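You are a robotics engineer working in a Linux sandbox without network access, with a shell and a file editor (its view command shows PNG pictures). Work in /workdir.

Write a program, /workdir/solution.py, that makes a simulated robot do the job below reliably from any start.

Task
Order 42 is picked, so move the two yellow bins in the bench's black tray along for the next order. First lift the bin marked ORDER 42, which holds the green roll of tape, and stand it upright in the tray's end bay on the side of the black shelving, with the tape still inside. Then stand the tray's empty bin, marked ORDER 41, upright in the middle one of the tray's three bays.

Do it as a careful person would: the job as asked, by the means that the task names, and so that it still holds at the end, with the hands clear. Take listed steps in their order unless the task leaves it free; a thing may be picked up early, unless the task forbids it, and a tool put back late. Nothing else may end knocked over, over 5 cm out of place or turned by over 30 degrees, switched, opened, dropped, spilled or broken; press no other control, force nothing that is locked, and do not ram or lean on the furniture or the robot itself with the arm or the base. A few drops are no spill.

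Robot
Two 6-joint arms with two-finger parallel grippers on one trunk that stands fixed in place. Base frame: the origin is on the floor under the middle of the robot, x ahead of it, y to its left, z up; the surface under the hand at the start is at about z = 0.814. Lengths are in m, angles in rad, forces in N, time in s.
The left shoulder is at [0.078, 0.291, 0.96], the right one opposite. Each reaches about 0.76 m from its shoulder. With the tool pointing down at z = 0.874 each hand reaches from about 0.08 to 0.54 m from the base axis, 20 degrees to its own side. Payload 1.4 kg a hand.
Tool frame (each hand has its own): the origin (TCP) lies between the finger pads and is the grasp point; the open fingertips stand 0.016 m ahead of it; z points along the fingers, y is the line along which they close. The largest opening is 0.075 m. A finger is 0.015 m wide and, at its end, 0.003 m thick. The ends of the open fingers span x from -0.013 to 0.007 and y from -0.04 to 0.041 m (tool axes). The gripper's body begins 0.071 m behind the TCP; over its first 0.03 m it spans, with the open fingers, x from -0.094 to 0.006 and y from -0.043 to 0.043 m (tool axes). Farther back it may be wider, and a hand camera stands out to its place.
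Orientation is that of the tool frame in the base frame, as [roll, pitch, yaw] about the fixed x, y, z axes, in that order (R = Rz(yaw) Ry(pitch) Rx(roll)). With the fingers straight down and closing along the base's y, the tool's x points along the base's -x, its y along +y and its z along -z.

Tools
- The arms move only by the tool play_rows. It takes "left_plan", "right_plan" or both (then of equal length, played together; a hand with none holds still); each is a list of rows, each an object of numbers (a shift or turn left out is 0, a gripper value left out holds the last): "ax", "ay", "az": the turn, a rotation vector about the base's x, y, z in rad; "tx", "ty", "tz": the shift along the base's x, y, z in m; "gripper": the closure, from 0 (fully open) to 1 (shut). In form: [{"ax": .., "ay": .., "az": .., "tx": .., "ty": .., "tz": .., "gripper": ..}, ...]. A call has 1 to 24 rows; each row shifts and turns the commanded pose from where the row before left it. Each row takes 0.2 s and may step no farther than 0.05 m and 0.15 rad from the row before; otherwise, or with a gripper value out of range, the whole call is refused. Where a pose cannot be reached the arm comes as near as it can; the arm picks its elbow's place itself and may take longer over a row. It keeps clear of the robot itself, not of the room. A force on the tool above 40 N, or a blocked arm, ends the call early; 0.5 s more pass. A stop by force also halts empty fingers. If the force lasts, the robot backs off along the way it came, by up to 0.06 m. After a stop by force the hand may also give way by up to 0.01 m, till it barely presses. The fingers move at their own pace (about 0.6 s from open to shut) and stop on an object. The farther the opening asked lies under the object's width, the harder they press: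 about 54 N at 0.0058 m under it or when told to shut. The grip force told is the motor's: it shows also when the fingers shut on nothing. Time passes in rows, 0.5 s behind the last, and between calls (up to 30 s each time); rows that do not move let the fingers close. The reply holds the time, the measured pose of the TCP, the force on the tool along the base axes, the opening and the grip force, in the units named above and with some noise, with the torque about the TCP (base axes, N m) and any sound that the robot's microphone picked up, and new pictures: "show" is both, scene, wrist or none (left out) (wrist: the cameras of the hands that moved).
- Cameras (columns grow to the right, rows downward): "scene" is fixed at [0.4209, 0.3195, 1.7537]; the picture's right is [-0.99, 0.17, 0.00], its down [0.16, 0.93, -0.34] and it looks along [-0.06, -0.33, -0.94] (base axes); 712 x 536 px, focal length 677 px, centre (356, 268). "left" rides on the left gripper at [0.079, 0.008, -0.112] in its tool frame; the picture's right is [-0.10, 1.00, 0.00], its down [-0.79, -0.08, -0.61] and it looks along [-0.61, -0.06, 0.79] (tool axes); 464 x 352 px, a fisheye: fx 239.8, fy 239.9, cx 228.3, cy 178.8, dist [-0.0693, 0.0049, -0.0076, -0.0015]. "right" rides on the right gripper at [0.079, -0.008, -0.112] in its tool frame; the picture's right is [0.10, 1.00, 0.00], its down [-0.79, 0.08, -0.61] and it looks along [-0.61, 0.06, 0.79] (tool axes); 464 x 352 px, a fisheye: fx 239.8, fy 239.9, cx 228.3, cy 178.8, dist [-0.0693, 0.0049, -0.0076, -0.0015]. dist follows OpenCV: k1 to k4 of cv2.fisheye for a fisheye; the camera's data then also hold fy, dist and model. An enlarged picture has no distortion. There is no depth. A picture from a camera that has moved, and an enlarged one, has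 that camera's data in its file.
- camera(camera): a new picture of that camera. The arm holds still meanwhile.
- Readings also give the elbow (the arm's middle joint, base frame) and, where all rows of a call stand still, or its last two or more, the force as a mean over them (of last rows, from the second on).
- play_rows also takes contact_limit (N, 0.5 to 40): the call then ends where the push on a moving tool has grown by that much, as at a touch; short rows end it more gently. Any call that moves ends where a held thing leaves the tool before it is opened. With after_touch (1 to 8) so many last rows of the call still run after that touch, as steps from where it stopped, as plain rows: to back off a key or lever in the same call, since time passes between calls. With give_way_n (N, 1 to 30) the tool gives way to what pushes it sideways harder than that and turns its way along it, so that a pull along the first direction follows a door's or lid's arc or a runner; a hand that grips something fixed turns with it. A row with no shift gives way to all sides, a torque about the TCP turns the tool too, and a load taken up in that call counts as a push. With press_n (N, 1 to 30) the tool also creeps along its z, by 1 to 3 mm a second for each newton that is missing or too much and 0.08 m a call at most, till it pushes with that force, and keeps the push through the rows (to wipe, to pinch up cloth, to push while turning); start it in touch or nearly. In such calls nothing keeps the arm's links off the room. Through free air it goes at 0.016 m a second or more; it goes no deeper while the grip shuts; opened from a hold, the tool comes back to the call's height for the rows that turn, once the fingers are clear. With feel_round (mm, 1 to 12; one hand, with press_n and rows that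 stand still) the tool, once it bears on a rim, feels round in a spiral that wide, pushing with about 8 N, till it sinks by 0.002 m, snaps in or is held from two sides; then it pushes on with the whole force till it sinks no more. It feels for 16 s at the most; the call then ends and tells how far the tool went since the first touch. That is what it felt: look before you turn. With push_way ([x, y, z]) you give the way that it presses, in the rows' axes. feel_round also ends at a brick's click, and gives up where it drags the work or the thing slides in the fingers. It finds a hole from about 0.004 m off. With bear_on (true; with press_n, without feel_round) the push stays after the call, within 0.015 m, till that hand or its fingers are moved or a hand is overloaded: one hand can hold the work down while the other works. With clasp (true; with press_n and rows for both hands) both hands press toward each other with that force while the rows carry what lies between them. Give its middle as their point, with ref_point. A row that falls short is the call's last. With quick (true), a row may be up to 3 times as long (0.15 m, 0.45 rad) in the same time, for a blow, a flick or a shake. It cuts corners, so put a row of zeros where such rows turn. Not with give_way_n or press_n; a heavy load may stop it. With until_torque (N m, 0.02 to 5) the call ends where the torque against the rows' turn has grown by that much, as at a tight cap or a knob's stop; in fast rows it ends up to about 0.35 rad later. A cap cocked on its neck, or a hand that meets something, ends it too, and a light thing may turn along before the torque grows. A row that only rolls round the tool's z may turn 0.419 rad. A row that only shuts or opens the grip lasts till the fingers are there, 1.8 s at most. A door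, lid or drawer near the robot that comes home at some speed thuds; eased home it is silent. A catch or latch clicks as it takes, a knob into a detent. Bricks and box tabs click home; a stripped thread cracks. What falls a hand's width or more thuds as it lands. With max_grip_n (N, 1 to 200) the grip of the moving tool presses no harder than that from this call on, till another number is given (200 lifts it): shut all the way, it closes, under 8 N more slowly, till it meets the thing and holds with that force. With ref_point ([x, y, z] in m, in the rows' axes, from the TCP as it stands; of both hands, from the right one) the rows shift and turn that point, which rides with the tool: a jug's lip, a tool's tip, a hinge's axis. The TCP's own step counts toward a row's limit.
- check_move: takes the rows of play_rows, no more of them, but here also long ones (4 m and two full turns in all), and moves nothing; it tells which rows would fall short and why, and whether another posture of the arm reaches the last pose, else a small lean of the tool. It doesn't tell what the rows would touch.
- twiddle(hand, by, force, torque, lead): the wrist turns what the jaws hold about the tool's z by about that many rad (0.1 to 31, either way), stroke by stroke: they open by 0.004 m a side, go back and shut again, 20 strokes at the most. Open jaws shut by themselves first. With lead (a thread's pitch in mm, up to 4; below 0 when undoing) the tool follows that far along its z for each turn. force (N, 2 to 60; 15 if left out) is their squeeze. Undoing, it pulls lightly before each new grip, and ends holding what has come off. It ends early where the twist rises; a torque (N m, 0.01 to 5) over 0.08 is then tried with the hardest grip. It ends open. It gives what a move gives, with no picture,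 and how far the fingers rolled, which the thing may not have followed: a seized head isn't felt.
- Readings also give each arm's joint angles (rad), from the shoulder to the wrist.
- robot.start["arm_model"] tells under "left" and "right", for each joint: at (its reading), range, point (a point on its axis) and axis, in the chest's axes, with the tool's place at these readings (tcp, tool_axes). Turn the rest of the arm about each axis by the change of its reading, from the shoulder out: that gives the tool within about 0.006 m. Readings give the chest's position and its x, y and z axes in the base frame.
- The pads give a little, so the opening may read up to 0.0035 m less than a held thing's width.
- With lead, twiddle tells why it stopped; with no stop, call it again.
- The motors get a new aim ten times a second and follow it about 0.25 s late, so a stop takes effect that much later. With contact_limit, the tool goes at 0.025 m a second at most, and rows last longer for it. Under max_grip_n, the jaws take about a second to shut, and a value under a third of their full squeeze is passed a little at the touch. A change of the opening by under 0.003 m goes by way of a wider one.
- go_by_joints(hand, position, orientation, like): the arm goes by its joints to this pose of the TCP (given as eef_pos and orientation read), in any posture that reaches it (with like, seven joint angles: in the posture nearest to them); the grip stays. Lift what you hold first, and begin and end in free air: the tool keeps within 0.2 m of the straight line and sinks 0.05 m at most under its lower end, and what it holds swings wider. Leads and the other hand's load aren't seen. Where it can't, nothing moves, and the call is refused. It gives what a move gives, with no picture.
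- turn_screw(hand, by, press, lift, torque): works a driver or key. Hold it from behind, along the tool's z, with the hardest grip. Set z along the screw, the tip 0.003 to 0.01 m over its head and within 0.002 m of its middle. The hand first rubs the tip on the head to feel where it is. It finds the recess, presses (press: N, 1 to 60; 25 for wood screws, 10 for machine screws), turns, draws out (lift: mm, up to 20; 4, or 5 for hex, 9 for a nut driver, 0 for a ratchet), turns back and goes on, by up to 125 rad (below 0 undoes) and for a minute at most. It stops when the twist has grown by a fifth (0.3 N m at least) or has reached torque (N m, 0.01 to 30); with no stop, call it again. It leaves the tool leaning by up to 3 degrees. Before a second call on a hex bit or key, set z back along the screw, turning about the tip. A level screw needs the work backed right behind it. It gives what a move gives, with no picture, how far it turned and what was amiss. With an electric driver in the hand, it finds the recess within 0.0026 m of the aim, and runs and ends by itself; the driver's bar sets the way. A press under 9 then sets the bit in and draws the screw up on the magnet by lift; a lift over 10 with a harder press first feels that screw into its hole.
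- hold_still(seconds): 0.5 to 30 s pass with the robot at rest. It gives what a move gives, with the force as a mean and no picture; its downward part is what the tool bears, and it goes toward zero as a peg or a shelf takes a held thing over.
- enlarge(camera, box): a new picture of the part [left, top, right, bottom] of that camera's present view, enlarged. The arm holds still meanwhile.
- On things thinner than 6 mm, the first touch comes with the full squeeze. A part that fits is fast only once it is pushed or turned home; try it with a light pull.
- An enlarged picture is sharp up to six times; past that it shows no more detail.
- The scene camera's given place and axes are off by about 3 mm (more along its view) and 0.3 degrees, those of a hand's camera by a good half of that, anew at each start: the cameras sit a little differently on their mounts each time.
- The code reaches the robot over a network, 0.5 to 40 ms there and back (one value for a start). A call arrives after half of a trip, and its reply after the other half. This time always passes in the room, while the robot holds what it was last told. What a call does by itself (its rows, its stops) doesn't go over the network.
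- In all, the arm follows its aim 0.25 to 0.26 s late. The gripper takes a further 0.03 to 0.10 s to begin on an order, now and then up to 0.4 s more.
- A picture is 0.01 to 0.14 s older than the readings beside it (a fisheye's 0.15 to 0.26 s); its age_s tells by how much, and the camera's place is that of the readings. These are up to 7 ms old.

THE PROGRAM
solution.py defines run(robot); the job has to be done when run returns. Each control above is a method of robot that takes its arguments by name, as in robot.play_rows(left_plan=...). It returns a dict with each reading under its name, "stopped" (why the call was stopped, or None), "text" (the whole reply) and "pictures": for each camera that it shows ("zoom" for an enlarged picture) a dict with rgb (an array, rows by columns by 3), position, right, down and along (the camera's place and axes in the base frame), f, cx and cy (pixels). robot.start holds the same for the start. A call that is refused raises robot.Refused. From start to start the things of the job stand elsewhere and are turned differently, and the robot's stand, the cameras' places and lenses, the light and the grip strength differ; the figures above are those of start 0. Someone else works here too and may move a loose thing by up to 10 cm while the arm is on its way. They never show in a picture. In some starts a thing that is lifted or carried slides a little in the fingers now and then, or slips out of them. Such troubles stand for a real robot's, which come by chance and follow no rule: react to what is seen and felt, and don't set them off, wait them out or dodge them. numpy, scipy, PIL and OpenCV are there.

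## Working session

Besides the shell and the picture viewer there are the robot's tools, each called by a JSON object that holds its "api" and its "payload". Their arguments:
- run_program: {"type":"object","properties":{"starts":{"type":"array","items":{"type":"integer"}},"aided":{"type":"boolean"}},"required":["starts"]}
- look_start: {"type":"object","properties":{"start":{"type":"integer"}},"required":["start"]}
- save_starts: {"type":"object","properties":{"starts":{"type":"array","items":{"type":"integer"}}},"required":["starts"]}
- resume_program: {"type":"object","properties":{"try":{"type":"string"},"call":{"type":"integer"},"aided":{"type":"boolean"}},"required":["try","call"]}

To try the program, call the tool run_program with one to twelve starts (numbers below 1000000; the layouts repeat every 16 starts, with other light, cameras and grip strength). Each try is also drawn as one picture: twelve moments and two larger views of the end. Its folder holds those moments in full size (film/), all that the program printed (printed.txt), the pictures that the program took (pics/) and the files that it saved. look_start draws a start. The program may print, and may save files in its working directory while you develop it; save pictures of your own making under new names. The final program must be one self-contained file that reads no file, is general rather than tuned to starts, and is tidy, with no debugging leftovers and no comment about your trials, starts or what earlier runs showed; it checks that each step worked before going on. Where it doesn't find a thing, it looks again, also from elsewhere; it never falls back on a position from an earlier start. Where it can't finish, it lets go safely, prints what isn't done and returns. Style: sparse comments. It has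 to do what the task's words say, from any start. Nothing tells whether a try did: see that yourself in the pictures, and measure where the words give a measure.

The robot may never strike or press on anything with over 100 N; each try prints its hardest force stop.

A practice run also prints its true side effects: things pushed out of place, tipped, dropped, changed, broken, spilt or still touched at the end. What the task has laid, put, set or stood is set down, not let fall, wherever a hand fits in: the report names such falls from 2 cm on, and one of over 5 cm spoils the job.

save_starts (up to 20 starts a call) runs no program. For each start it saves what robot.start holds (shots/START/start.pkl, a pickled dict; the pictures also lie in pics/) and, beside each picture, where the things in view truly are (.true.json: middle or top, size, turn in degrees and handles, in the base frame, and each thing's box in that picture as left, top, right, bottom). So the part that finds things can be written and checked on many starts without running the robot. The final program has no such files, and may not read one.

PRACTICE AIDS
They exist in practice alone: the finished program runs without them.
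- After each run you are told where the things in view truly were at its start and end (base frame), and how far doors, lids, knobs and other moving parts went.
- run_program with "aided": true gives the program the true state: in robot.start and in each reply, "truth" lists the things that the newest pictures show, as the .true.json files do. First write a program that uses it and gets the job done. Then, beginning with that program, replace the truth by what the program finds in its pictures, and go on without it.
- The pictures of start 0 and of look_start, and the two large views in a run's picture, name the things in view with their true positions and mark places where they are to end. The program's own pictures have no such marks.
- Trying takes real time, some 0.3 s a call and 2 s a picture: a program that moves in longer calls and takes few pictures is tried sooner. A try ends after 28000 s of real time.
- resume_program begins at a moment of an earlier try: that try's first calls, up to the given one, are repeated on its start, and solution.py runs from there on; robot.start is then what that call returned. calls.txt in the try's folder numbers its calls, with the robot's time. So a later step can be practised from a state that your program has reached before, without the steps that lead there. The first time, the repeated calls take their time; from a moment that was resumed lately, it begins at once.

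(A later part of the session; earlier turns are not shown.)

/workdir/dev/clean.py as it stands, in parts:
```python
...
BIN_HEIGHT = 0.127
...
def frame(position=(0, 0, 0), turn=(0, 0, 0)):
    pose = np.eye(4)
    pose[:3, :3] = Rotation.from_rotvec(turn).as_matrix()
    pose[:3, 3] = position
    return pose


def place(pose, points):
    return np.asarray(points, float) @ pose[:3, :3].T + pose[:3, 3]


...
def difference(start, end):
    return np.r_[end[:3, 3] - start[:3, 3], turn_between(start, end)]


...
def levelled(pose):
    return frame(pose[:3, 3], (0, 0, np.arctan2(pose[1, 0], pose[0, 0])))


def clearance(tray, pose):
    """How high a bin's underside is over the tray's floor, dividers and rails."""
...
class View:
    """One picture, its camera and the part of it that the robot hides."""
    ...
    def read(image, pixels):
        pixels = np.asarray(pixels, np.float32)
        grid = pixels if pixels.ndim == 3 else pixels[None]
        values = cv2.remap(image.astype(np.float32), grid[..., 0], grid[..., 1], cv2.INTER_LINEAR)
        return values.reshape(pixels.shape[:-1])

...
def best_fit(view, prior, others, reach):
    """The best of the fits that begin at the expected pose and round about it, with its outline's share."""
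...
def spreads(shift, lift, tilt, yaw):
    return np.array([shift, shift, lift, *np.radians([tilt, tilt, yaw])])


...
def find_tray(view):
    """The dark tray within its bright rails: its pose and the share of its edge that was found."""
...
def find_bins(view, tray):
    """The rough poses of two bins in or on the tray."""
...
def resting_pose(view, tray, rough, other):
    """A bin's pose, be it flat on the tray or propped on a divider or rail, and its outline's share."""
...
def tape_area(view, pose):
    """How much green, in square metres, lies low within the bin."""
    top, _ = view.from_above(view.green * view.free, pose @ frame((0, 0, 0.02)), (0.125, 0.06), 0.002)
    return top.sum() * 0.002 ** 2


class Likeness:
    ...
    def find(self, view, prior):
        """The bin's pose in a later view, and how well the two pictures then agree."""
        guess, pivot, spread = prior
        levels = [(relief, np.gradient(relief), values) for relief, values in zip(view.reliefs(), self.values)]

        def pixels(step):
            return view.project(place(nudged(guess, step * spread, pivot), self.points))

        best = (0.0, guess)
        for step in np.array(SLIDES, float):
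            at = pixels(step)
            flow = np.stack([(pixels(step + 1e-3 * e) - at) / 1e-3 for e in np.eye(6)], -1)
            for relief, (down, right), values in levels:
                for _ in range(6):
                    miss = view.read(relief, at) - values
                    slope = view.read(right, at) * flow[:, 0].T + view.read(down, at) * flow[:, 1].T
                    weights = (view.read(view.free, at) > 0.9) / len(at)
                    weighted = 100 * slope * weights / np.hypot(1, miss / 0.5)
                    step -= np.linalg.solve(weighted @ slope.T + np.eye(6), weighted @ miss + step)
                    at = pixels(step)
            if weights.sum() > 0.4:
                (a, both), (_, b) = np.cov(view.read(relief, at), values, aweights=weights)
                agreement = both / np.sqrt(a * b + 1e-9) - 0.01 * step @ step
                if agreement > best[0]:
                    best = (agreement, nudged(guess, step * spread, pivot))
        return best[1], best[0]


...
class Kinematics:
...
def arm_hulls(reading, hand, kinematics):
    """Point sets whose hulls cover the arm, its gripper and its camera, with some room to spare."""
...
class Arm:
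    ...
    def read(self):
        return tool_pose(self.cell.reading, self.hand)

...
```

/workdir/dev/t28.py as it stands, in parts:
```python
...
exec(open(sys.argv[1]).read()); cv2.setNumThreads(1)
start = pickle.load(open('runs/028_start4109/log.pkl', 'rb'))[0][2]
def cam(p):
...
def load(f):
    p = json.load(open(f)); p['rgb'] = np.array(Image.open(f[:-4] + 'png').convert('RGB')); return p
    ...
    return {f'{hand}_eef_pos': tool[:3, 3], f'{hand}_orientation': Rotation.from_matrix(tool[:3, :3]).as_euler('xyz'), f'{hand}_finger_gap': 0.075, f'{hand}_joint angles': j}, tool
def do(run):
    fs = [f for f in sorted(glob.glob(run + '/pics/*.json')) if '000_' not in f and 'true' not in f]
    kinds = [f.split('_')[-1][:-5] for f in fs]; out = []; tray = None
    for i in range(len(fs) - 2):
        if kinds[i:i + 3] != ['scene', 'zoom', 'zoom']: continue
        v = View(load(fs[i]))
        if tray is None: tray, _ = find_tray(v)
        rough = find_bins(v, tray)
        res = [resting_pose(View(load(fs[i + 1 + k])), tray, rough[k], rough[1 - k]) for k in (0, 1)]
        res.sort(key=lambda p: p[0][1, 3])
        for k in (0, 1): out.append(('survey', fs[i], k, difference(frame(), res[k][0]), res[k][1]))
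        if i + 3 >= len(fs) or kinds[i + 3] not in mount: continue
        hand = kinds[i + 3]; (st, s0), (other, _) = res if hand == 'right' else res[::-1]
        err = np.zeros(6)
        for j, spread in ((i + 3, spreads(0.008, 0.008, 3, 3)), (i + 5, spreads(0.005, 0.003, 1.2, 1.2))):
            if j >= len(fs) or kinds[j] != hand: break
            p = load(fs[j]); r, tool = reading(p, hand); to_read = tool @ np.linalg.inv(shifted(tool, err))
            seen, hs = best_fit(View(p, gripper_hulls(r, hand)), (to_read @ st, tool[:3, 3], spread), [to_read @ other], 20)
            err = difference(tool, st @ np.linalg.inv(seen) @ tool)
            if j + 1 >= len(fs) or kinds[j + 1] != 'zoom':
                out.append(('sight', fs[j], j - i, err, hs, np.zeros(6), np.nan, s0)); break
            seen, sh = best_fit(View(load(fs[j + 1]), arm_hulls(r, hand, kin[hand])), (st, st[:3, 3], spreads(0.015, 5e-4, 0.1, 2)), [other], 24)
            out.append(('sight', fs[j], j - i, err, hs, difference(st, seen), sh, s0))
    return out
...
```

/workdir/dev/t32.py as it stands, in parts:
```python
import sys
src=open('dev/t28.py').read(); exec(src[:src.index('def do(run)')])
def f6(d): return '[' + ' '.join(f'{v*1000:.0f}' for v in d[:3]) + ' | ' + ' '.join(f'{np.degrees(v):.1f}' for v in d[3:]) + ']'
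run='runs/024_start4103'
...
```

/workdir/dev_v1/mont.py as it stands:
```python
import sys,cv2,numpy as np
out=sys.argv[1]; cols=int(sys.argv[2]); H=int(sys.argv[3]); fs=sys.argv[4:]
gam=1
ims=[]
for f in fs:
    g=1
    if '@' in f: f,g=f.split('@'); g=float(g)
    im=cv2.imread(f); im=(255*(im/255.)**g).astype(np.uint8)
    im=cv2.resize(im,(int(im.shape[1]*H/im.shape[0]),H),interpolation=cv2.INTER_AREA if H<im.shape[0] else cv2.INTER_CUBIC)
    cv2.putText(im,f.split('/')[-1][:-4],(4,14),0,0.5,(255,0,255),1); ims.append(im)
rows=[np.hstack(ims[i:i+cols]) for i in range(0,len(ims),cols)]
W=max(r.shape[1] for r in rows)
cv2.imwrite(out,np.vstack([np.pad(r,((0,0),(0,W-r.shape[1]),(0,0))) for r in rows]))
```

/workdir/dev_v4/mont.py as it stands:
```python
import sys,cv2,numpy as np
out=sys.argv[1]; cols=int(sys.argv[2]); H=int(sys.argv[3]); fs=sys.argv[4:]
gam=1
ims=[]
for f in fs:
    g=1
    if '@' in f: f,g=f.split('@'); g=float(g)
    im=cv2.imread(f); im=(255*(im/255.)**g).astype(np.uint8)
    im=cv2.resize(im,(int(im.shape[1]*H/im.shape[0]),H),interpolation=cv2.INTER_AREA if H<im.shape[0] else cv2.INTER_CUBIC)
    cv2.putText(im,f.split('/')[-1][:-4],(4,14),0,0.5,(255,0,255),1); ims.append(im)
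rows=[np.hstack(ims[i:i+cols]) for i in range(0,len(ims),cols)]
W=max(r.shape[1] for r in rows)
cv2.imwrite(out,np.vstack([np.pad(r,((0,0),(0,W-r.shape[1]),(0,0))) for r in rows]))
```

{"api": "run_program", "payload": {"starts": [5600,5601,5602,5603,5604,5605,5606,5607,5608,5609,5610,5611], "aided": true}}

```text
start 5600: the program ran to its end; ended at 152 s after 147 calls; force stops 0; side effects: none; picture: runs/031_start5600/film.png
truly, at the start (base frame, m): parts bin middle [0.45, 0.066, 0.877], turned -89.0 degrees; right tray bay top [0.433, -0.106, 0.814], turned -90.0 degrees; parts bin middle [0.452, 0.233, 0.877], turned -90.0 degrees; middle tray bay top [0.433, 0.062, 0.814], turned -90.0 degrees; insulating tape middle [0.436, 0.066, 0.827], turned -90.0 degrees
truly, at the end (base frame, m): parts bin middle [0.434, -0.11, 0.877], turned -90.0 degrees; right tray bay top [0.433, -0.106, 0.814], turned -90.0 degrees; parts bin middle [0.437, 0.061, 0.877], turned -90.0 degrees; middle tray bay top [0.433, 0.062, 0.814], turned -90.0 degrees; insulating tape middle [0.421, -0.107, 0.827], turned -91.0 degrees
truly, parts that move: clamp lever turns from 0 (shut) to 75 (open) degrees: 0 at the start, 0 to 0 on the way, 0 at the end
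DROP ORDER 42 leg 2 share 0.90 gap 11.4
track! #33 t=34 est [441 -19 892] y0.0 t0.9 f13 TRUE d[4 0 1] y0 t2 f12 err[3 6 2 | -0.6 -2.5 2.6] lag[-4 -3 -10 | -0.7 1.4 -0.1] gap10.7 L0.76 1.00
Looking again: ORDER 42 has slid to the fingertips.
DROP ORDER 41 leg 1 share 0.12 gap 2.4
track! #99 t=104 est [450 219 915] y0.5 t5.4 f28 TRUE d[10  3 35] y0 t2 f0 err[1 -1 2 | -0.9 -0.8 -0.4] lag[-3 -28 -3 | -5.6 0.8 -0.7] gap2.4
Looking again: ORDER 41 slipped out of the fingers.
Done: ORDER 42 stands in the end bay with its tape, and ORDER 41 in the middle bay.

start 5601: the program ran to its end; ended at 172 s after 156 calls; force stops 0; side effects: none; picture: runs/031_start5601/film.png
truly, at the start (base frame, m): parts bin middle [0.525, 0.016, 0.877], turned -89.0 degrees; right tray bay top [0.483, -0.156, 0.814], turned -90.0 degrees; parts bin middle [0.526, 0.183, 0.877], turned -90.0 degrees; middle tray bay top [0.483, 0.012, 0.814], turned -90.0 degrees; insulating tape middle [0.511, 0.016, 0.827], turned -90.0 degrees
truly, at the end (base frame, m): parts bin middle [0.489, -0.158, 0.877], turned -90.0 degrees; right tray bay top [0.483, -0.156, 0.814], turned -90.0 degrees; parts bin middle [0.489, 0.011, 0.877], turned -90.0 degrees; middle tray bay top [0.483, 0.012, 0.814], turned -90.0 degrees; insulating tape middle [0.475, -0.149, 0.827], turned -91.0 degrees; parts bin middle [0.17, -0.683, 1.061], turned -179.0 degrees
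truly, parts that move: clamp lever turns from 0 (shut) to 75 (open) degrees: 0 at the start, 0 to 0 on the way, 0 at the end; tablet holder slides from 0 (shut) to 60 (open) mm: -0 at the start, -0 to -0 on the way, -0 at the end
DROP ORDER 42 leg 2 share 0.70 gap 0.1
track! #29 t=32 est [501 -69 912] y0.0 t0.4 f33 TRUE d[  2 -19  23] y1 t10 f-1 err[6 6 1 | 1.7 -3.0 -0.1] lag[-0 -2 1 | -0.2 -0.4 -0.3] gap0.1
Looking again: ORDER 42 slipped out of the fingers.
DROP ORDER 41 leg 4 share 0.87 gap 0.0
track! #113 t=122 est [489  11 909] y-0.0 t0.5 f30 TRUE d[  4 -10  32] y2 t0 f0 err[4 -1 -2 | -2.0 0.9 -0.0] lag[0 0 -5 | 0.9 0.6 0.2] gap0.0
Looking again: ORDER 41 slipped out of the fingers.
sight! #123 t=135 est [488  24 877] y-0.8 t0.0 f-0 TRUE d[-37  12   0] y-1 t0 f0 err[0 0 0 | 0.0 0.0 0.0] lag[1 -1 1 | 0.4 0.3 0.1] gap75.1 0.91
take!  #123 t=135 est [488  24 877] y-0.8 t0.0 f-0 TRUE d[-37  12   0] y-1 t0 f0 err[0 0 0 | 0.0 0.0 0.0] lag[1 -1 1 | 0.4 0.3 0.1] gap75.1 0.91
Looking again: ORDER 41 is not where the hand expected it.
Done: ORDER 42 stands in the end bay with its tape, and ORDER 41 in the middle bay.

start 5602: the program ran to its end; ended at 155 s after 149 calls; force stops 0; side effects: none; picture: runs/031_start5602/film.png
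truly, at the start (base frame, m): parts bin middle [0.398, 0.066, 0.877], turned -89.0 degrees; right tray bay top [0.433, -0.106, 0.814], turned -90.0 degrees; parts bin middle [0.399, 0.233, 0.877], turned -90.0 degrees; middle tray bay top [0.433, 0.063, 0.814], turned -90.0 degrees; insulating tape middle [0.385, 0.066, 0.827], turned -90.0 degrees; parts bin middle [0.12, -0.633, 1.061], turned -179.0 degrees
truly, at the end (base frame, m): parts bin middle [0.438, -0.103, 0.877], turned -90.0 degrees; right tray bay top [0.433, -0.106, 0.814], turned -90.0 degrees; parts bin middle [0.44, 0.058, 0.877], turned -90.0 degrees; middle tray bay top [0.433, 0.063, 0.814], turned -90.0 degrees; insulating tape middle [0.424, -0.106, 0.827], turned -91.0 degrees; parts bin middle [0.12, -0.633, 1.061], turned -179.0 degrees
truly, parts that move: clamp lever turns from 0 (shut) to 75 (open) degrees: 0 at the start, 0 to 0 on the way, 0 at the end; tablet holder slides from 0 (shut) to 60 (open) mm: -0 at the start, -0 to -0 on the way, -0 at the end
DROP ORDER 42 leg 4 share 0.57 gap 0.1
track! #40 t=40 est [ 433 -101  920] y-0.1 t2.0 f38 TRUE d[  5 -16  35] y2 t7 f-1 err[-4 5 2 | 1.1 -0.4 0.6] lag[-4 -9 -11 | -2.1 1.9 -0.3] gap0.1
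Looking again: ORDER 42 slipped out of the fingers.
DROP ORDER 41 leg 4 share 0.71 gap 0.0
track! #110 t=114 est [431  63 907] y-0.3 t0.4 f29 TRUE d[ -2 -11  30] y0 t0 f0 err[-0 1 2 | 0.0 -1.6 -1.9] lag[1 0 -1 | 0.4 -0.1 0.2] gap0.0
Looking again: ORDER 41 slipped out of the fingers.
Done: ORDER 42 stands in the end bay with its tape, and ORDER 41 in the middle bay.

start 5603: the program ran to its end; ended at 164 s after 154 calls; force stops 0; side effects: none; picture: runs/031_start5603/film.png
truly, at the start (base frame, m): parts bin middle [0.508, 0.016, 0.877], turned -89.0 degrees; right tray bay top [0.483, -0.156, 0.814], turned -90.0 degrees; parts bin middle [0.493, 0.189, 0.877], turned -88.0 degrees; middle tray bay top [0.483, 0.012, 0.814], turned -90.0 degrees; insulating tape middle [0.494, 0.016, 0.827], turned -90.0 degrees
truly, at the end (base frame, m): parts bin middle [0.481, -0.156, 0.877], turned -90.0 degrees; right tray bay top [0.483, -0.156, 0.814], turned -90.0 degrees; parts bin middle [0.483, 0.013, 0.877], turned -90.0 degrees; middle tray bay top [0.483, 0.012, 0.814], turned -90.0 degrees; insulating tape middle [0.466, -0.157, 0.827], turned -92.0 degrees; parts bin middle [0.17, -0.683, 1.061], turned -179.0 degrees
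truly, parts that move: clamp lever turns from 0 (shut) to 75 (open) degrees: 0 at the start, 0 to 0 on the way, 0 at the end; tablet holder slides from 0 (shut) to 60 (open) mm: -0 at the start, -0 to -0 on the way, -0 at the end
DROP ORDER 42 leg 4 share 0.54 gap 0.0
track! #38 t=38 est [ 479 -151  912] y-0.1 t0.4 f34 TRUE d[ -8 -21  27] y-1 t7 f-1 err[-3 6 -5 | 3.1 1.1 0.8] lag[0 -2 1 | -0.2 -0.2 0.1] gap0.0
Looking again: ORDER 42 slipped out of the fingers.
DROP ORDER 41 leg 1 share 0.82 gap 0.2
track! #105 t=111 est [482 147 909] y0.2 t0.1 f31 TRUE d[-4 -3 23] y1 t7 f-1 err[-6 2 1 | 1.2 -1.1 -4.7] lag[-1 0 -6 | 0.3 0.8 -0.1] gap0.2
Looking again: ORDER 41 slipped out of the fingers.
Done: ORDER 42 stands in the end bay with its tape, and ORDER 41 in the middle bay.

start 5604: the program ran to its end; ended at 174 s after 147 calls; force stops 0; side effects: none; picture: runs/031_start5604/film.png
truly, at the start (base frame, m): parts bin middle [0.487, 0.066, 0.877], turned -89.0 degrees; right tray bay top [0.483, -0.106, 0.814], turned -90.0 degrees; parts bin middle [0.489, 0.233, 0.877], turned -90.0 degrees; middle tray bay top [0.483, 0.062, 0.814], turned -90.0 degrees; insulating tape middle [0.473, 0.066, 0.827], turned -90.0 degrees
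truly, at the end (base frame, m): parts bin middle [0.484, -0.103, 0.877], turned -90.0 degrees; right tray bay top [0.483, -0.106, 0.814], turned -90.0 degrees; parts bin middle [0.511, 0.076, 0.884], turned -89.0 degrees; middle tray bay top [0.483, 0.062, 0.814], turned -90.0 degrees; parts bin middle [0.17, -0.633, 1.061], turned -179.0 degrees; insulating tape middle [0.47, -0.074, 0.827], turned -92.0 degrees
truly, parts that move: clamp lever turns from 0 (shut) to 75 (open) degrees: 0 at the start, 0 to 0 on the way, 0 at the end; tablet holder slides from 0 (shut) to 60 (open) mm: -0 at the start, -0 to -0 on the way, -0 at the end
DROP ORDER 42 leg 2 share 0.54 gap 11.8
track! #34 t=36 est [489  -9 891] y-0.1 t1.7 f11 TRUE d[ 3  3 -1] y0 t1 f13 err[5 9 -0 | 1.2 -1.2 4.5] lag[-8 -10 -4 | -2.6 2.2 0.1] gap11.7 L0.72 1.00
Looking again: ORDER 42 has slid to the fingertips.
DROP ORDER 41 leg 4 share 0.32 gap 11.4
track! #110 t=119 est [489  72 925] y-0.2 t2.1 f43 TRUE d[-22  -5  40] y1 t6 f0 err[-22 -4 4 | 1.2 -2.4 -1.9] lag[-0 -6 -12 | -0.7 1.7 0.1] gap11.4 L0.18
Looking again: ORDER 41 cannot be made out in the fingers.
Giving up: the tray, the bins or the tape could not be made out.
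Not done: ORDER 41 is not seen to stand in its new bay.
Not done: the tape is not seen in ORDER 42.

start 5605: the program ran to its end; ended at 166 s after 156 calls; force stops 0; side effects: none; picture: runs/031_start5605/film.png
truly, at the start (base frame, m): parts bin middle [0.56, -0.034, 0.877], turned -89.0 degrees; right tray bay top [0.533, -0.206, 0.814], turned -90.0 degrees; parts bin middle [0.562, 0.133, 0.877], turned -90.0 degrees; middle tray bay top [0.533, -0.038, 0.814], turned -90.0 degrees; insulating tape middle [0.547, -0.034, 0.827], turned -90.0 degrees
truly, at the end (base frame, m): parts bin middle [0.534, -0.206, 0.877], turned -90.0 degrees; right tray bay top [0.533, -0.206, 0.814], turned -90.0 degrees; parts bin middle [0.536, -0.04, 0.877], turned -90.0 degrees; middle tray bay top [0.533, -0.038, 0.814], turned -90.0 degrees; insulating tape middle [0.52, -0.234, 0.827], turned -90.0 degrees; parts bin middle [0.22, -0.733, 1.061], turned -179.0 degrees
truly, parts that move: tare key slides from 0 (shut) to 2 (open) mm: -0 at the start, -0 to -0 on the way, -0 at the end; clamp lever turns from 0 (shut) to 75 (open) degrees: 0 at the start, 0 to 0 on the way, 0 at the end; tablet holder slides from 0 (shut) to 60 (open) mm: -0 at the start, -0 to -0 on the way, -0 at the end
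DROP ORDER 42 leg 3 share 0.46 gap 2.5
track! #34 t=36 est [ 536 -160  916] y0.2 t1.3 f36 TRUE d[  6 -15  26] y1 t8 f3 err[-1 3 -2 | 0.5 1.5 -0.9] lag[-10 -8 -14 | -2.7 3.6 0.2] gap2.5
Looking again: ORDER 42 slipped out of the fingers.
DROP ORDER 41 leg 3 share 0.69 gap 11.7
track! #113 t=117 est [530  14 890] y-0.2 t6.2 f6 TRUE d[-3  2  2] y0 t7 f3 err[-7 1 5 | 1.5 -1.8 -1.4] lag[5 -7 4 | -1.2 -0.9 0.3] gap11.7 L0.76 1.00
Looking again: ORDER 41 has slid to the fingertips.
Done: ORDER 42 stands in the end bay with its tape, and ORDER 41 in the middle bay.

start 5606: the program ran to its end; ended at 170 s after 162 calls; force stops 0; side effects: none; picture: runs/031_start5606/film.png
truly, at the start (base frame, m): parts bin middle [0.525, 0.066, 0.877], turned -89.0 degrees; right tray bay top [0.483, -0.106, 0.814], turned -90.0 degrees; parts bin middle [0.526, 0.233, 0.877], turned -90.0 degrees; middle tray bay top [0.483, 0.063, 0.814], turned -90.0 degrees; insulating tape middle [0.512, 0.066, 0.827], turned -90.0 degrees
truly, at the end (base frame, m): parts bin middle [0.485, -0.106, 0.877], turned -90.0 degrees; right tray bay top [0.483, -0.106, 0.814], turned -90.0 degrees; parts bin middle [0.486, 0.06, 0.877], turned -89.0 degrees; middle tray bay top [0.483, 0.063, 0.814], turned -90.0 degrees; parts bin middle [0.17, -0.633, 1.061], turned -179.0 degrees; insulating tape middle [0.472, -0.135, 0.827], turned -91.0 degrees
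truly, parts that move: clamp lever turns from 0 (shut) to 75 (open) degrees: 0 at the start, 0 to 0 on the way, 0 at the end; tablet holder slides from 0 (shut) to 60 (open) mm: -0 at the start, -0 to -0 on the way, -0 at the end
DROP ORDER 42 leg 3 share 0.35 gap 2.5
track! #36 t=40 est [494 -61 915] y0.3 t1.4 f34 TRUE d[  7 -15  26] y1 t11 f-1 err[-3 0 -2 | -1.2 0.7 3.3] lag[-16 -9 -13 | -4.1 3.5 0.8] gap2.5
Looking again: ORDER 42 slipped out of the fingers.
sight! #78 t=86 est [528 237 878] y0.3 t0.0 f0 TRUE d[71  5  1] y0 t0 f0 err[0 0 0 | 0.0 0.0 0.0] lag[2 1 -2 | -0.1 0.3 -0.1] gap74.8 0.75
take!  #78 t=86 est [528 237 878] y0.3 t0.0 f0 TRUE d[71  5  1] y0 t0 f0 err[0 0 0 | 0.0 0.0 0.0] lag[2 1 -2 | -0.1 0.3 -0.1] gap74.8 0.75
Looking again: ORDER 41 is not where the hand expected it.
DROP ORDER 41 leg 3 share 0.39 gap 11.9
track! #116 t=123 est [484 112 922] y0.6 t1.9 f41 TRUE d[ 4 -3 34] y0 t8 f1 err[2 4 2 | 1.4 -0.7 -2.0] lag[-1 -5 -8 | -0.3 1.2 -0.1] gap11.8 L0.21
Looking again: ORDER 41 cannot be made out in the fingers.
Done: ORDER 42 stands in the end bay with its tape, and ORDER 41 in the middle bay.

start 5607: the program ran to its end; ended at 217 s after 208 calls; force stops 0; side effects: none; picture: runs/031_start5607/film.png
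truly, at the start (base frame, m): parts bin middle [0.508, -0.034, 0.877], turned -89.0 degrees; right tray bay top [0.483, -0.206, 0.814], turned -90.0 degrees; parts bin middle [0.511, 0.133, 0.877], turned -90.0 degrees; middle tray bay top [0.483, -0.038, 0.814], turned -90.0 degrees; insulating tape middle [0.495, -0.034, 0.827], turned -90.0 degrees
truly, at the end (base frame, m): parts bin middle [0.484, -0.203, 0.877], turned -90.0 degrees; right tray bay top [0.483, -0.206, 0.814], turned -90.0 degrees; parts bin middle [0.489, -0.037, 0.877], turned -90.0 degrees; middle tray bay top [0.483, -0.038, 0.814], turned -90.0 degrees; insulating tape middle [0.471, -0.199, 0.827], turned -90.0 degrees
truly, parts that move: tare key slides from 0 (shut) to 2 (open) mm: -0 at the start, -0 to -0 on the way, -0 at the end; clamp lever turns from 0 (shut) to 75 (open) degrees: 0 at the start, 0 to 0 on the way, 0 at the end
DROP ORDER 42 leg 2 share 0.88 gap 12.1
track! #46 t=47 est [ 488 -115  891] y-0.0 t1.8 f11 TRUE d[ 3  1 -1] y0 t2 f12 err[2 -1 -7 | 0.6 1.1 -0.2] lag[1 3 -2 | 1.3 0.3 0.2] gap11.1 L0.73 0.98
Looking again: ORDER 42 has slid to the fingertips.
track! #78 t=79 est [ 487 -161  893] y-0.6 t2.7 f12 TRUE d[ 2  1 -1] y-1 t3 f12 err[9 4 -6 | 0.1 1.9 0.6] lag[2 2 7 | 0.7 -0.8 0.2] gap11.7 L0.81 0.99
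Looking again: ORDER 42 has slid to the fingertips.
DROP ORDER 41 leg 3 share 0.52 gap 12.1
track! #155 t=157 est [497  13 928] y0.2 t2.6 f44 TRUE d[ 4 -9 40] y0 t9 f1 err[6 4 -5 | 1.8 2.3 0.9] lag[-5 -5 -17 | -0.1 2.6 -0.2] gap11.6 L0.25
Looking again: ORDER 41 cannot be made out in the fingers.
sight! #170 t=176 est [495  20 888] y-0.1 t10.1 f-0 TRUE d[-16  61  11] y-1 t0 f0 err[6 9 -4 | 1.5 1.8 1.0] lag[2 -2 -5 | -1.9 -0.4 -0.3] gap74.9 0.00
take!  #170 t=176 est [495  20 888] y-0.1 t10.1 f-0 TRUE d[-16  61  11] y-1 t0 f0 err[6 9 -4 | 1.5 1.8 1.0] lag[2 -2 -5 | -1.9 -0.4 -0.3] gap74.9 0.00
Looking again: ORDER 41 is not where the hand expected it.
Done: ORDER 42 stands in the end bay with its tape, and ORDER 41 in the middle bay.

start 5608: the program ran to its end; ended at 163 s after 147 calls; force stops 0; side effects: none; picture: runs/031_start5608/film.png
truly, at the start (base frame, m): parts bin middle [0.505, 0.016, 0.877], turned -89.0 degrees; right tray bay top [0.533, -0.156, 0.814], turned -90.0 degrees; parts bin middle [0.507, 0.183, 0.877], turned -90.0 degrees; middle tray bay top [0.533, 0.013, 0.814], turned -90.0 degrees; insulating tape middle [0.492, 0.016, 0.827], turned -90.0 degrees
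truly, at the end (base frame, m): parts bin middle [0.534, -0.157, 0.877], turned -90.0 degrees; right tray bay top [0.533, -0.156, 0.814], turned -90.0 degrees; parts bin middle [0.536, 0.01, 0.877], turned -90.0 degrees; middle tray bay top [0.533, 0.013, 0.814], turned -90.0 degrees; insulating tape middle [0.521, -0.169, 0.827], turned -91.0 degrees; parts bin middle [0.22, -0.683, 1.061], turned -179.0 degrees
truly, parts that move: clamp lever turns from 0 (shut) to 75 (open) degrees: 0 at the start, 0 to 0 on the way, 0 at the end
DROP ORDER 42 leg 3 share 0.24 gap 2.3
track! #36 t=41 est [ 525 -115  915] y-0.4 t1.1 f34 TRUE d[  0 -19  26] y1 t11 f-1 err[-5 -0 0 | -1.7 -0.7 3.0] lag[-7 -12 -14 | -3.4 2.6 -0.2] gap2.5
Looking again: ORDER 42 slipped out of the fingers.
DROP ORDER 41 leg 4 share 0.45 gap 10.9
track! #108 t=118 est [533  18 931] y0.1 t2.7 f48 TRUE d[ -1 -12  47] y0 t6 f-1 err[-5 3 -5 | 0.8 4.4 -1.9] lag[-4 -9 -25 | -0.2 3.1 -0.2] gap10.6 L0.18
Looking again: ORDER 41 cannot be made out in the fingers.
Done: ORDER 42 stands in the end bay with its tape, and ORDER 41 in the middle bay.

start 5609: the program ran to its end; ended at 164 s after 155 calls; force stops 0; side effects: none; picture: runs/031_start5609/film.png
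truly, at the start (base frame, m): parts bin middle [0.498, 0.016, 0.877], turned -89.0 degrees; right tray bay top [0.533, -0.156, 0.814], turned -90.0 degrees; parts bin middle [0.499, 0.183, 0.877], turned -90.0 degrees; middle tray bay top [0.533, 0.012, 0.814], turned -90.0 degrees; insulating tape middle [0.484, 0.016, 0.827], turned -90.0 degrees
truly, at the end (base frame, m): parts bin middle [0.533, -0.156, 0.877], turned -90.0 degrees; right tray bay top [0.533, -0.156, 0.814], turned -90.0 degrees; parts bin middle [0.532, 0.009, 0.877], turned -89.0 degrees; middle tray bay top [0.533, 0.012, 0.814], turned -90.0 degrees; parts bin middle [0.22, -0.683, 1.061], turned -179.0 degrees; insulating tape middle [0.517, -0.132, 0.827], turned -90.0 degrees
truly, parts that move: clamp lever turns from 0 (shut) to 75 (open) degrees: 0 at the start, 0 to 0 on the way, 0 at the end
DROP ORDER 42 leg 1 share 0.62 gap 0.0
track! #29 t=32 est [518 -14 933] y0.9 t4.1 f47 TRUE d[ 1  0 46] y-2 t4 f4 err[-5 -5 -2 | -3.5 0.5 5.7] lag[-4 -15 -18 | -3.1 2.4 -0.7] gap0.0
Looking again: ORDER 42 slipped out of the fingers.
DROP ORDER 41 leg 3 share 0.44 gap 11.1
track! #107 t=112 est [521  60 890] y0.9 t2.4 f10 TRUE d[-6 -3  0] y1 t3 f8 err[-5 1 -5 | 0.4 2.3 -0.0] lag[0 -5 -13 | -0.5 1.8 -0.1] gap11.1 L0.64 0.97
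Looking again: ORDER 41 has slid to the fingertips.
Done: ORDER 42 stands in the end bay with its tape, and ORDER 41 in the middle bay.

start 5610: the program ran to its end; ended at 163 s after 160 calls; force stops 0; side effects: none; picture: runs/031_start5610/film.png
truly, at the start (base frame, m): parts bin middle [0.465, 0.066, 0.877], turned -89.0 degrees; right tray bay top [0.433, -0.106, 0.814], turned -90.0 degrees; parts bin middle [0.467, 0.233, 0.877], turned -90.0 degrees; middle tray bay top [0.433, 0.062, 0.814], turned -90.0 degrees; insulating tape middle [0.451, 0.066, 0.827], turned -90.0 degrees
truly, at the end (base frame, m): parts bin middle [0.438, -0.104, 0.877], turned -90.0 degrees; right tray bay top [0.433, -0.106, 0.814], turned -90.0 degrees; parts bin middle [0.439, 0.061, 0.877], turned -90.0 degrees; middle tray bay top [0.433, 0.062, 0.814], turned -90.0 degrees; insulating tape middle [0.422, -0.119, 0.827], turned -94.0 degrees; parts bin middle [0.12, -0.633, 1.061], turned -179.0 degrees
truly, parts that move: clamp lever turns from 0 (shut) to 75 (open) degrees: 0 at the start, 0 to 0 on the way, 0 at the end; tablet holder slides from 0 (shut) to 60 (open) mm: -0 at the start, -0 to -0 on the way, -0 at the end
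DROP ORDER 42 leg 3 share 0.28 gap 0.0
track! #33 t=35 est [444 -63 913] y-0.3 t0.6 f34 TRUE d[ -5 -22  23] y1 t12 f-1 err[2 2 -4 | -1.3 -0.2 1.4] lag[-3 -2 -5 | -0.6 1.0 -0.2] gap0.0
Looking again: ORDER 42 slipped out of the fingers.
DROP ORDER 41 leg 1 share 0.41 gap 10.6
track! #101 t=106 est [459 210 882] y-0.0 t3.5 f-1 TRUE d[ 3 -4  1] y0 t3 f0 err[8 0 -8 | -0.4 3.9 2.4] lag[-6 -32 -11 | -6.3 2.3 -2.2] gap10.6 L0.80 0.98
Looking again: ORDER 41 has slid to the fingertips.
Done: ORDER 42 stands in the end bay with its tape, and ORDER 41 in the middle bay.

start 5611: the program ran to its end; ended at 207 s after 193 calls; force stops 0; side effects: none; picture: runs/031_start5611/film.png
truly, at the start (base frame, m): parts bin middle [0.537, 0.066, 0.877], turned -89.0 degrees; right tray bay top [0.533, -0.106, 0.814], turned -90.0 degrees; parts bin middle [0.538, 0.233, 0.877], turned -90.0 degrees; middle tray bay top [0.533, 0.062, 0.814], turned -90.0 degrees; insulating tape middle [0.523, 0.066, 0.827], turned -90.0 degrees
truly, at the end (base frame, m): parts bin middle [0.538, -0.107, 0.877], turned -90.0 degrees; right tray bay top [0.533, -0.106, 0.814], turned -90.0 degrees; parts bin middle [0.537, 0.061, 0.877], turned -90.0 degrees; middle tray bay top [0.533, 0.062, 0.814], turned -90.0 degrees; parts bin middle [0.22, -0.633, 1.061], turned -179.0 degrees; insulating tape middle [0.524, -0.081, 0.827], turned -90.0 degrees
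truly, parts that move: clamp lever turns from 0 (shut) to 75 (open) degrees: 0 at the start, 0 to 0 on the way, 0 at the end; tablet holder slides from 0 (shut) to 60 (open) mm: -0 at the start, -0 to -0 on the way, -0 at the end
track! #23 t=25 est [539  62 889] y-0.6 t1.9 f8 TRUE d[1 1 0] y-1 t3 f7 err[0 -1 -3 | 0.9 0.6 0.2] lag[5 7 15 | 2.4 -2.8 -0.4] gap11.4 L0.71 1.00
Looking again: ORDER 42 has slid to the fingertips.
DROP ORDER 42 leg 1 share 0.16 gap 11.3
track! #55 t=62 est [536  62 877] y0.2 t0.5 f-1 TRUE d[ 1  1 -1] y0 t0 f0 err[1 0 -3 | 1.3 0.5 0.3] lag[3 8 4 | 1.4 -0.3 1.1] gap11.2 L0.65 1.00
Looking again: ORDER 42 has slid to the fingertips.
sight! #111 t=121 est [540 232 877] y0.7 t0.0 f-0 TRUE d[33  3  0] y0 t0 f0 err[0 0 0 | 0.0 0.0 0.0] lag[1 0 -2 | 0.0 0.5 0.1] gap75.2 0.98
take!  #111 t=121 est [540 232 877] y0.7 t0.0 f-0 TRUE d[33  3  0] y0 t0 f0 err[0 0 0 | 0.0 0.0 0.0] lag[1 0 -2 | 0.0 0.5 0.1] gap75.2 0.98
Looking again: ORDER 41 is not where the hand expected it.
DROP ORDER 41 leg 2 share 0.70 gap 0.0
track! #146 t=156 est [528 144 911] y0.1 t0.3 f33 TRUE d[  6 -23  22] y0 t11 f-1 err[4 -1 -6 | 0.3 -0.0 1.2] lag[1 -1 -3 | 0.1 0.5 -0.1] gap0.0
Looking again: ORDER 41 slipped out of the fingers.
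Done: ORDER 42 stands in the end bay with its tape, and ORDER 41 in the middle bay.
```

```bash
cd /workdir; tail -12 runs/031_start5604/trace.txt | cut -c1-220; tail -45 runs/031_start5604/calls.txt | cut -c1-150; ls runs/031_start5604/pics | grep png | tail -24
```

```text
take   #87 t=95 est [493 236 878] y0.3 t0.0 f0 TRUE d[-25  -3   0] y0 t0 f0 err[-22 -4 4 | 1.2 -2.4 -1.9] lag[-0 1 -3 | 0.7 0.4 -0.2] gap10.5 grasp[-9 63 101 | -1.0 -21.9 0.6] 0.98 0.54
track  #93 t=101 est [490 240 906] y-0.1 t2.4 f26 TRUE d[-25  -3   1] y0 t3 f23 err[-22 -4 4 | 1.2 -2.4 -1.9] lag[7 -4 18 | -1.3 -3.2 0.1] gap10.2 grasp[-9 62 101 | -2.9 -22.0 0.7] L0.94 0.52
track  #97 t=105 est [489 194 911] y-0.0 t0.4 f33 TRUE d[-26  -4   0] y0 t1 f31 err[-22 -4 4 | 1.2 -2.4 -1.9] lag[6 -5 13 | -1.4 -2.6 0.0] gap10.2 grasp[-9 62 101 | -3.2 -22.0 0.7] L0.91 0.46
track  #101 t=109 est [487 153 911] y0.1 t0.3 f33 TRUE d[-26  -2   0] y0 t1 f32 err[-22 -4 4 | 1.2 -2.4 -1.9] lag[7 -5 8 | -1.0 -1.9 0.0] gap10.2 grasp[-9 62 101 | -3.0 -21.9 0.6] L0.86 0.49
track  #104 t=112 est [485 112 909] y-0.1 t0.5 f30 TRUE d[-27  -1   0] y0 t1 f29 err[-22 -4 4 | 1.2 -2.4 -1.9] lag[7 -6 8 | -1.1 -1.5 -0.1] gap10.2 grasp[-8 62 101 | -3.0 -21.9 0.7] L0.93 0.51
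DROP ORDER 41 leg 4 share 0.32 gap 11.4
track! #110 t=119 est [489  72 925] y-0.2 t2.1 f43 TRUE d[-22  -5  40] y1 t6 f0 err[-22 -4 4 | 1.2 -2.4 -1.9] lag[-0 -6 -12 | -0.7 1.7 0.1] gap11.4 L0.18
set_down#112 t=121 est [489  72 924] y-0.1 t2.5 f41 TRUE d[-22  -4  40] y1 t6 f0 err[-22 -4 4 | 1.2 -2.4 -1.9] lag[-0 -5 -3 | -0.4 0.3 -0.1] gap11.4 F[-3.1, 2.8, 0.0]
Looking again: ORDER 41 cannot be made out in the fingers.
Giving up: the tray, the bins or the tape could not be made out.
Not done: ORDER 41 is not seen to stand in its new bay.
Not done: the tape is not seen in ORDER 42.
103 111.5 s camera
104 111.9 s enlarge
105 113.8 s play_rows
106 115.0 s play_rows
107 116.3 s play_rows
108 117.5 s play_rows
109 119.0 s play_rows
110 119.0 s camera
111 120.7 s play_rows
112 120.8 s enlarge
113 122.0 s play_rows
114 123.5 s play_rows
115 124.6 s play_rows
116 127.8 s play_rows
117 127.8 s camera
118 129.0 s enlarge
119 129.6 s enlarge
120 132.1 s play_rows
121 133.4 s play_rows
122 133.4 s camera
123 134.7 s enlarge
124 135.2 s enlarge
125 137.8 s play_rows
126 139.2 s play_rows
127 139.2 s camera
128 143.3 s play_rows
129 143.3 s camera
130 147.1 s play_rows
131 147.1 s enlarge
132 150.4 s play_rows
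133 150.4 s camera
134 154.0 s play_rows
135 154.1 s enlarge
136 156.5 s play_rows
137 157.9 s play_rows
138 157.9 s camera
139 162.3 s play_rows
140 162.3 s camera
141 166.1 s play_rows
142 167.4 s play_rows
143 167.4 s enlarge
144 170.7 s play_rows
145 170.8 s camera
146 174.3 s play_rows
147 174.4 s enlarge
112_left.png
113_zoom.png
117_left.png
118_zoom.png
120_left.png
121_zoom.png
128_left.png
131_zoom.png
137_scene.png
138_zoom.png
139_zoom.png
142_scene.png
143_zoom.png
144_zoom.png
147_scene.png
149_left.png
152_zoom.png
154_right.png
156_zoom.png
160_scene.png
162_left.png
166_zoom.png
168_right.png
170_zoom.png
```

View /workdir/runs/031_start5604/film.png

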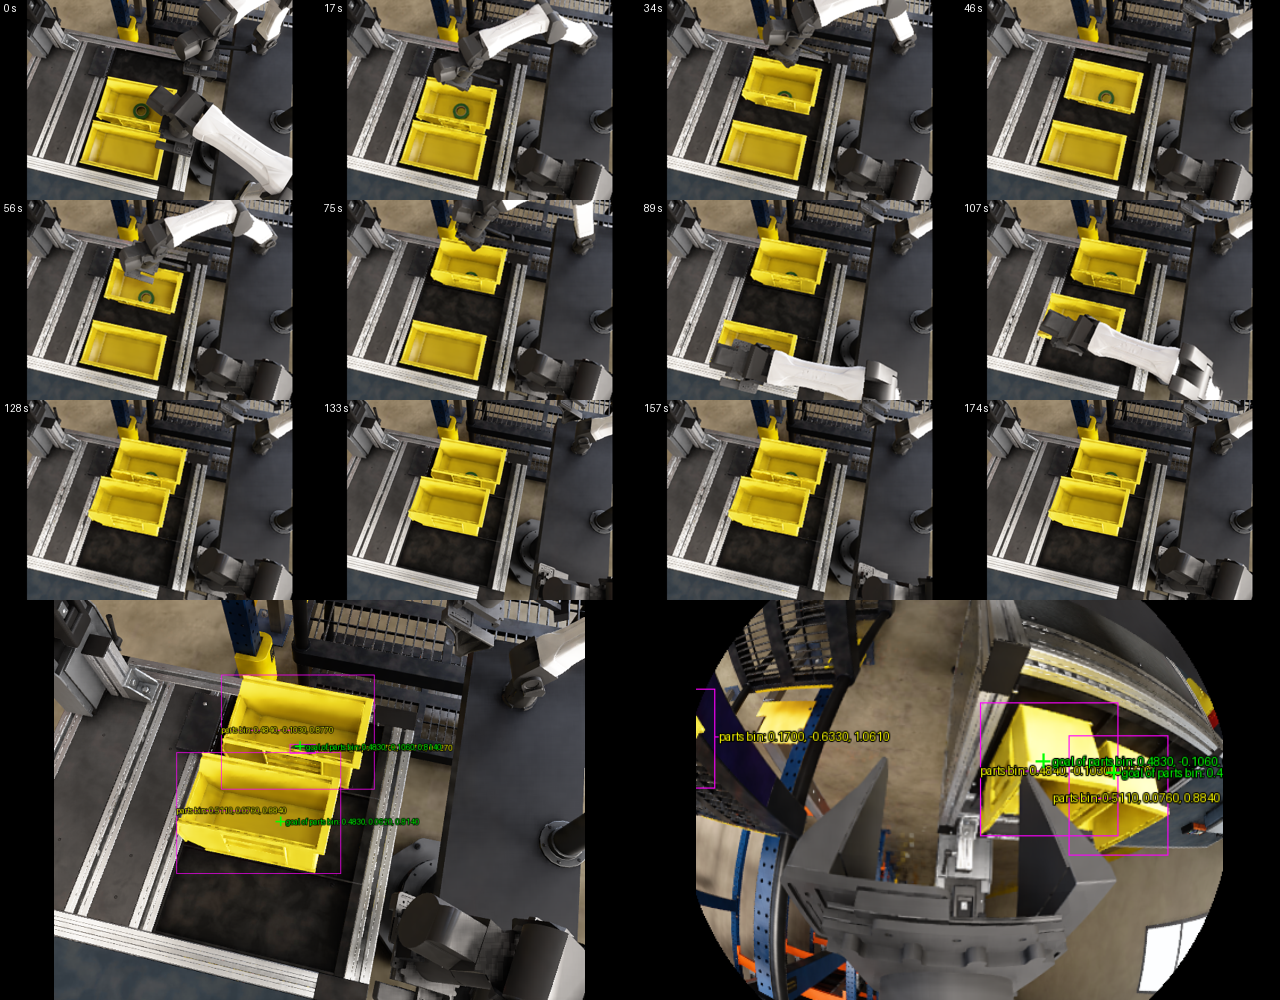

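```bash
cd /workdir; cp dev/clean.py /tmp/new.py; cat > dev/t33.py <<'EOF'
import sys
src=open('dev/t28.py').read(); exec(src[:src.index('def do(run)')])
def f6(d): return '[' + ' '.join(f'{v*1000:.0f}' for v in d[:3]) + ' | ' + ' '.join(f'{np.degrees(v):.1f}' for v in d[3:]) + ']'
run='runs/031_start5604'
L=pickle.load(open(run+'/log.pkl','rb'))
kin={h:Kinematics(L[0][2],h) for h in ('left','right')}
def hulls(i):
    r=[l[2] for l in L[:i+1] if l[0] in('start','play_rows')][-1]
    return [x for h in kin for x in arm_hulls(r,h,kin[h])]
sc=[i for i,l in enumerate(L) if l[0]=='camera' and l[1]['camera']=='scene']
tray,_=find_tray(View(L[sc[0]][2]['pictures']['scene'],hulls(sc[0])))
for i in sc[-4:-2]:
  rough=find_bins(View(L[i][2]['pictures']['scene'],hulls(i)),tray)
  for k in (0,1):
    v=View(L[i+1+k][2]['pictures']['zoom'],hulls(i)); r,o=rough[k],rough[1-k]
    free,s=best_fit(v,(r,place(r,(0,0,BIN_HEIGHT)),spreads(0.01,0.008,7,4)),[o],24)
    print(i,'rough',f6(difference(frame(),r)),clearance(tray,r)); print('free',f6(difference(frame(),free)),s,clearance(tray,free),clearance(tray,levelled(free)))
    p,s=resting_pose(v,tray,r,o); print('rest',f6(difference(frame(),p)),s, clearance(tray,p), 'green',tape_area(v,p))
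  print([t for t in L[i][2]['truth'] if t['name'] in('parts bin','insulating tape')])
EOF
python3 dev/t33.py /tmp/new.py; python3 dev/mont.py /tmp/m.png 3 450 runs/031_start5604/pics/{137_scene,138_zoom,139_zoom,149_left,154_right,113_zoom}.png
```

```text
117 rough [515 84 814 | 0.0 -0.0 0.5] -3.7818221252872546e-05
free [514 87 823 | 6.9 0.1 0.8] 0.9848484848484848 0.0014410128857486448 -0.005259358399181001
rest [514 87 821 | 6.9 0.0 0.9] 0.9850107066381155 9.109528532451772e-05 green 0.0
117 rough [493 -34 814 | -0.0 0.0 -5.9] -0.014000990389178795
free [487 -36 812 | -0.3 -0.0 -0.0] 0.32989690721649484 -0.016649033952604447 -0.01644764624234958
rest [483 -29 828 | -0.0 0.0 -0.5] 0.22105263157894736 -5.598421984821626e-05 green 0.000245125
[{'name': 'parts bin', 'centre': [0.484, -0.103, 0.877], 'size': [0.142, 0.269, 0.127], 'yaw': -90.0, 'tilt': 0, 'foot_top_z': [0.814, 0.941]}, {'name': 'parts bin', 'centre': [0.511, 0.076, 0.884], 'size': [0.142, 0.269, 0.127], 'yaw': -89.0, 'tilt': 6, 'foot_top_z': [0.814, 0.955]}, {'name': 'insulating tape', 'centre': [0.47, -0.074, 0.827], 'size': [0.062, 0.062, 0.019], 'yaw': -92.0, 'tilt': 0, 'foot_top_z': [0.818, 0.837]}]
122 rough [515 84 814 | 0.0 -0.0 0.4] -3.9509670928875456e-05
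free [514 87 822 | 6.9 0.1 0.8] 0.976890756302521 0.0010495183043342888 -0.005618183712754623
rest [514 87 821 | 6.9 0.1 0.8] 0.9771309771309771 4.967431231344462e-05 green 0.0
122 rough [488 -34 814 | -0.0 -0.0 -1.2] -0.013989484830160962
free [487 -36 812 | -0.2 -0.1 -0.1] 0.37719298245614036 -0.016135836238574605 -0.015879152159474903
rest [483 -29 828 | -0.0 -0.0 -0.9] 0.22826086956521738 -5.85930811978462e-05 green 0.00026251562
[{'name': 'parts bin', 'centre': [0.484, -0.103, 0.877], 'size': [0.142, 0.269, 0.127], 'yaw': -90.0, 'tilt': 0, 'foot_top_z': [0.814, 0.941]}, {'name': 'parts bin', 'centre': [0.511, 0.076, 0.884], 'size': [0.142, 0.269, 0.127], 'yaw': -89.0, 'tilt': 6, 'foot_top_z': [0.814, 0.955]}, {'name': 'insulating tape', 'centre': [0.47, -0.074, 0.827], 'size': [0.062, 0.062, 0.019], 'yaw': -92.0, 'tilt': 0, 'foot_top_z': [0.818, 0.837]}]
```

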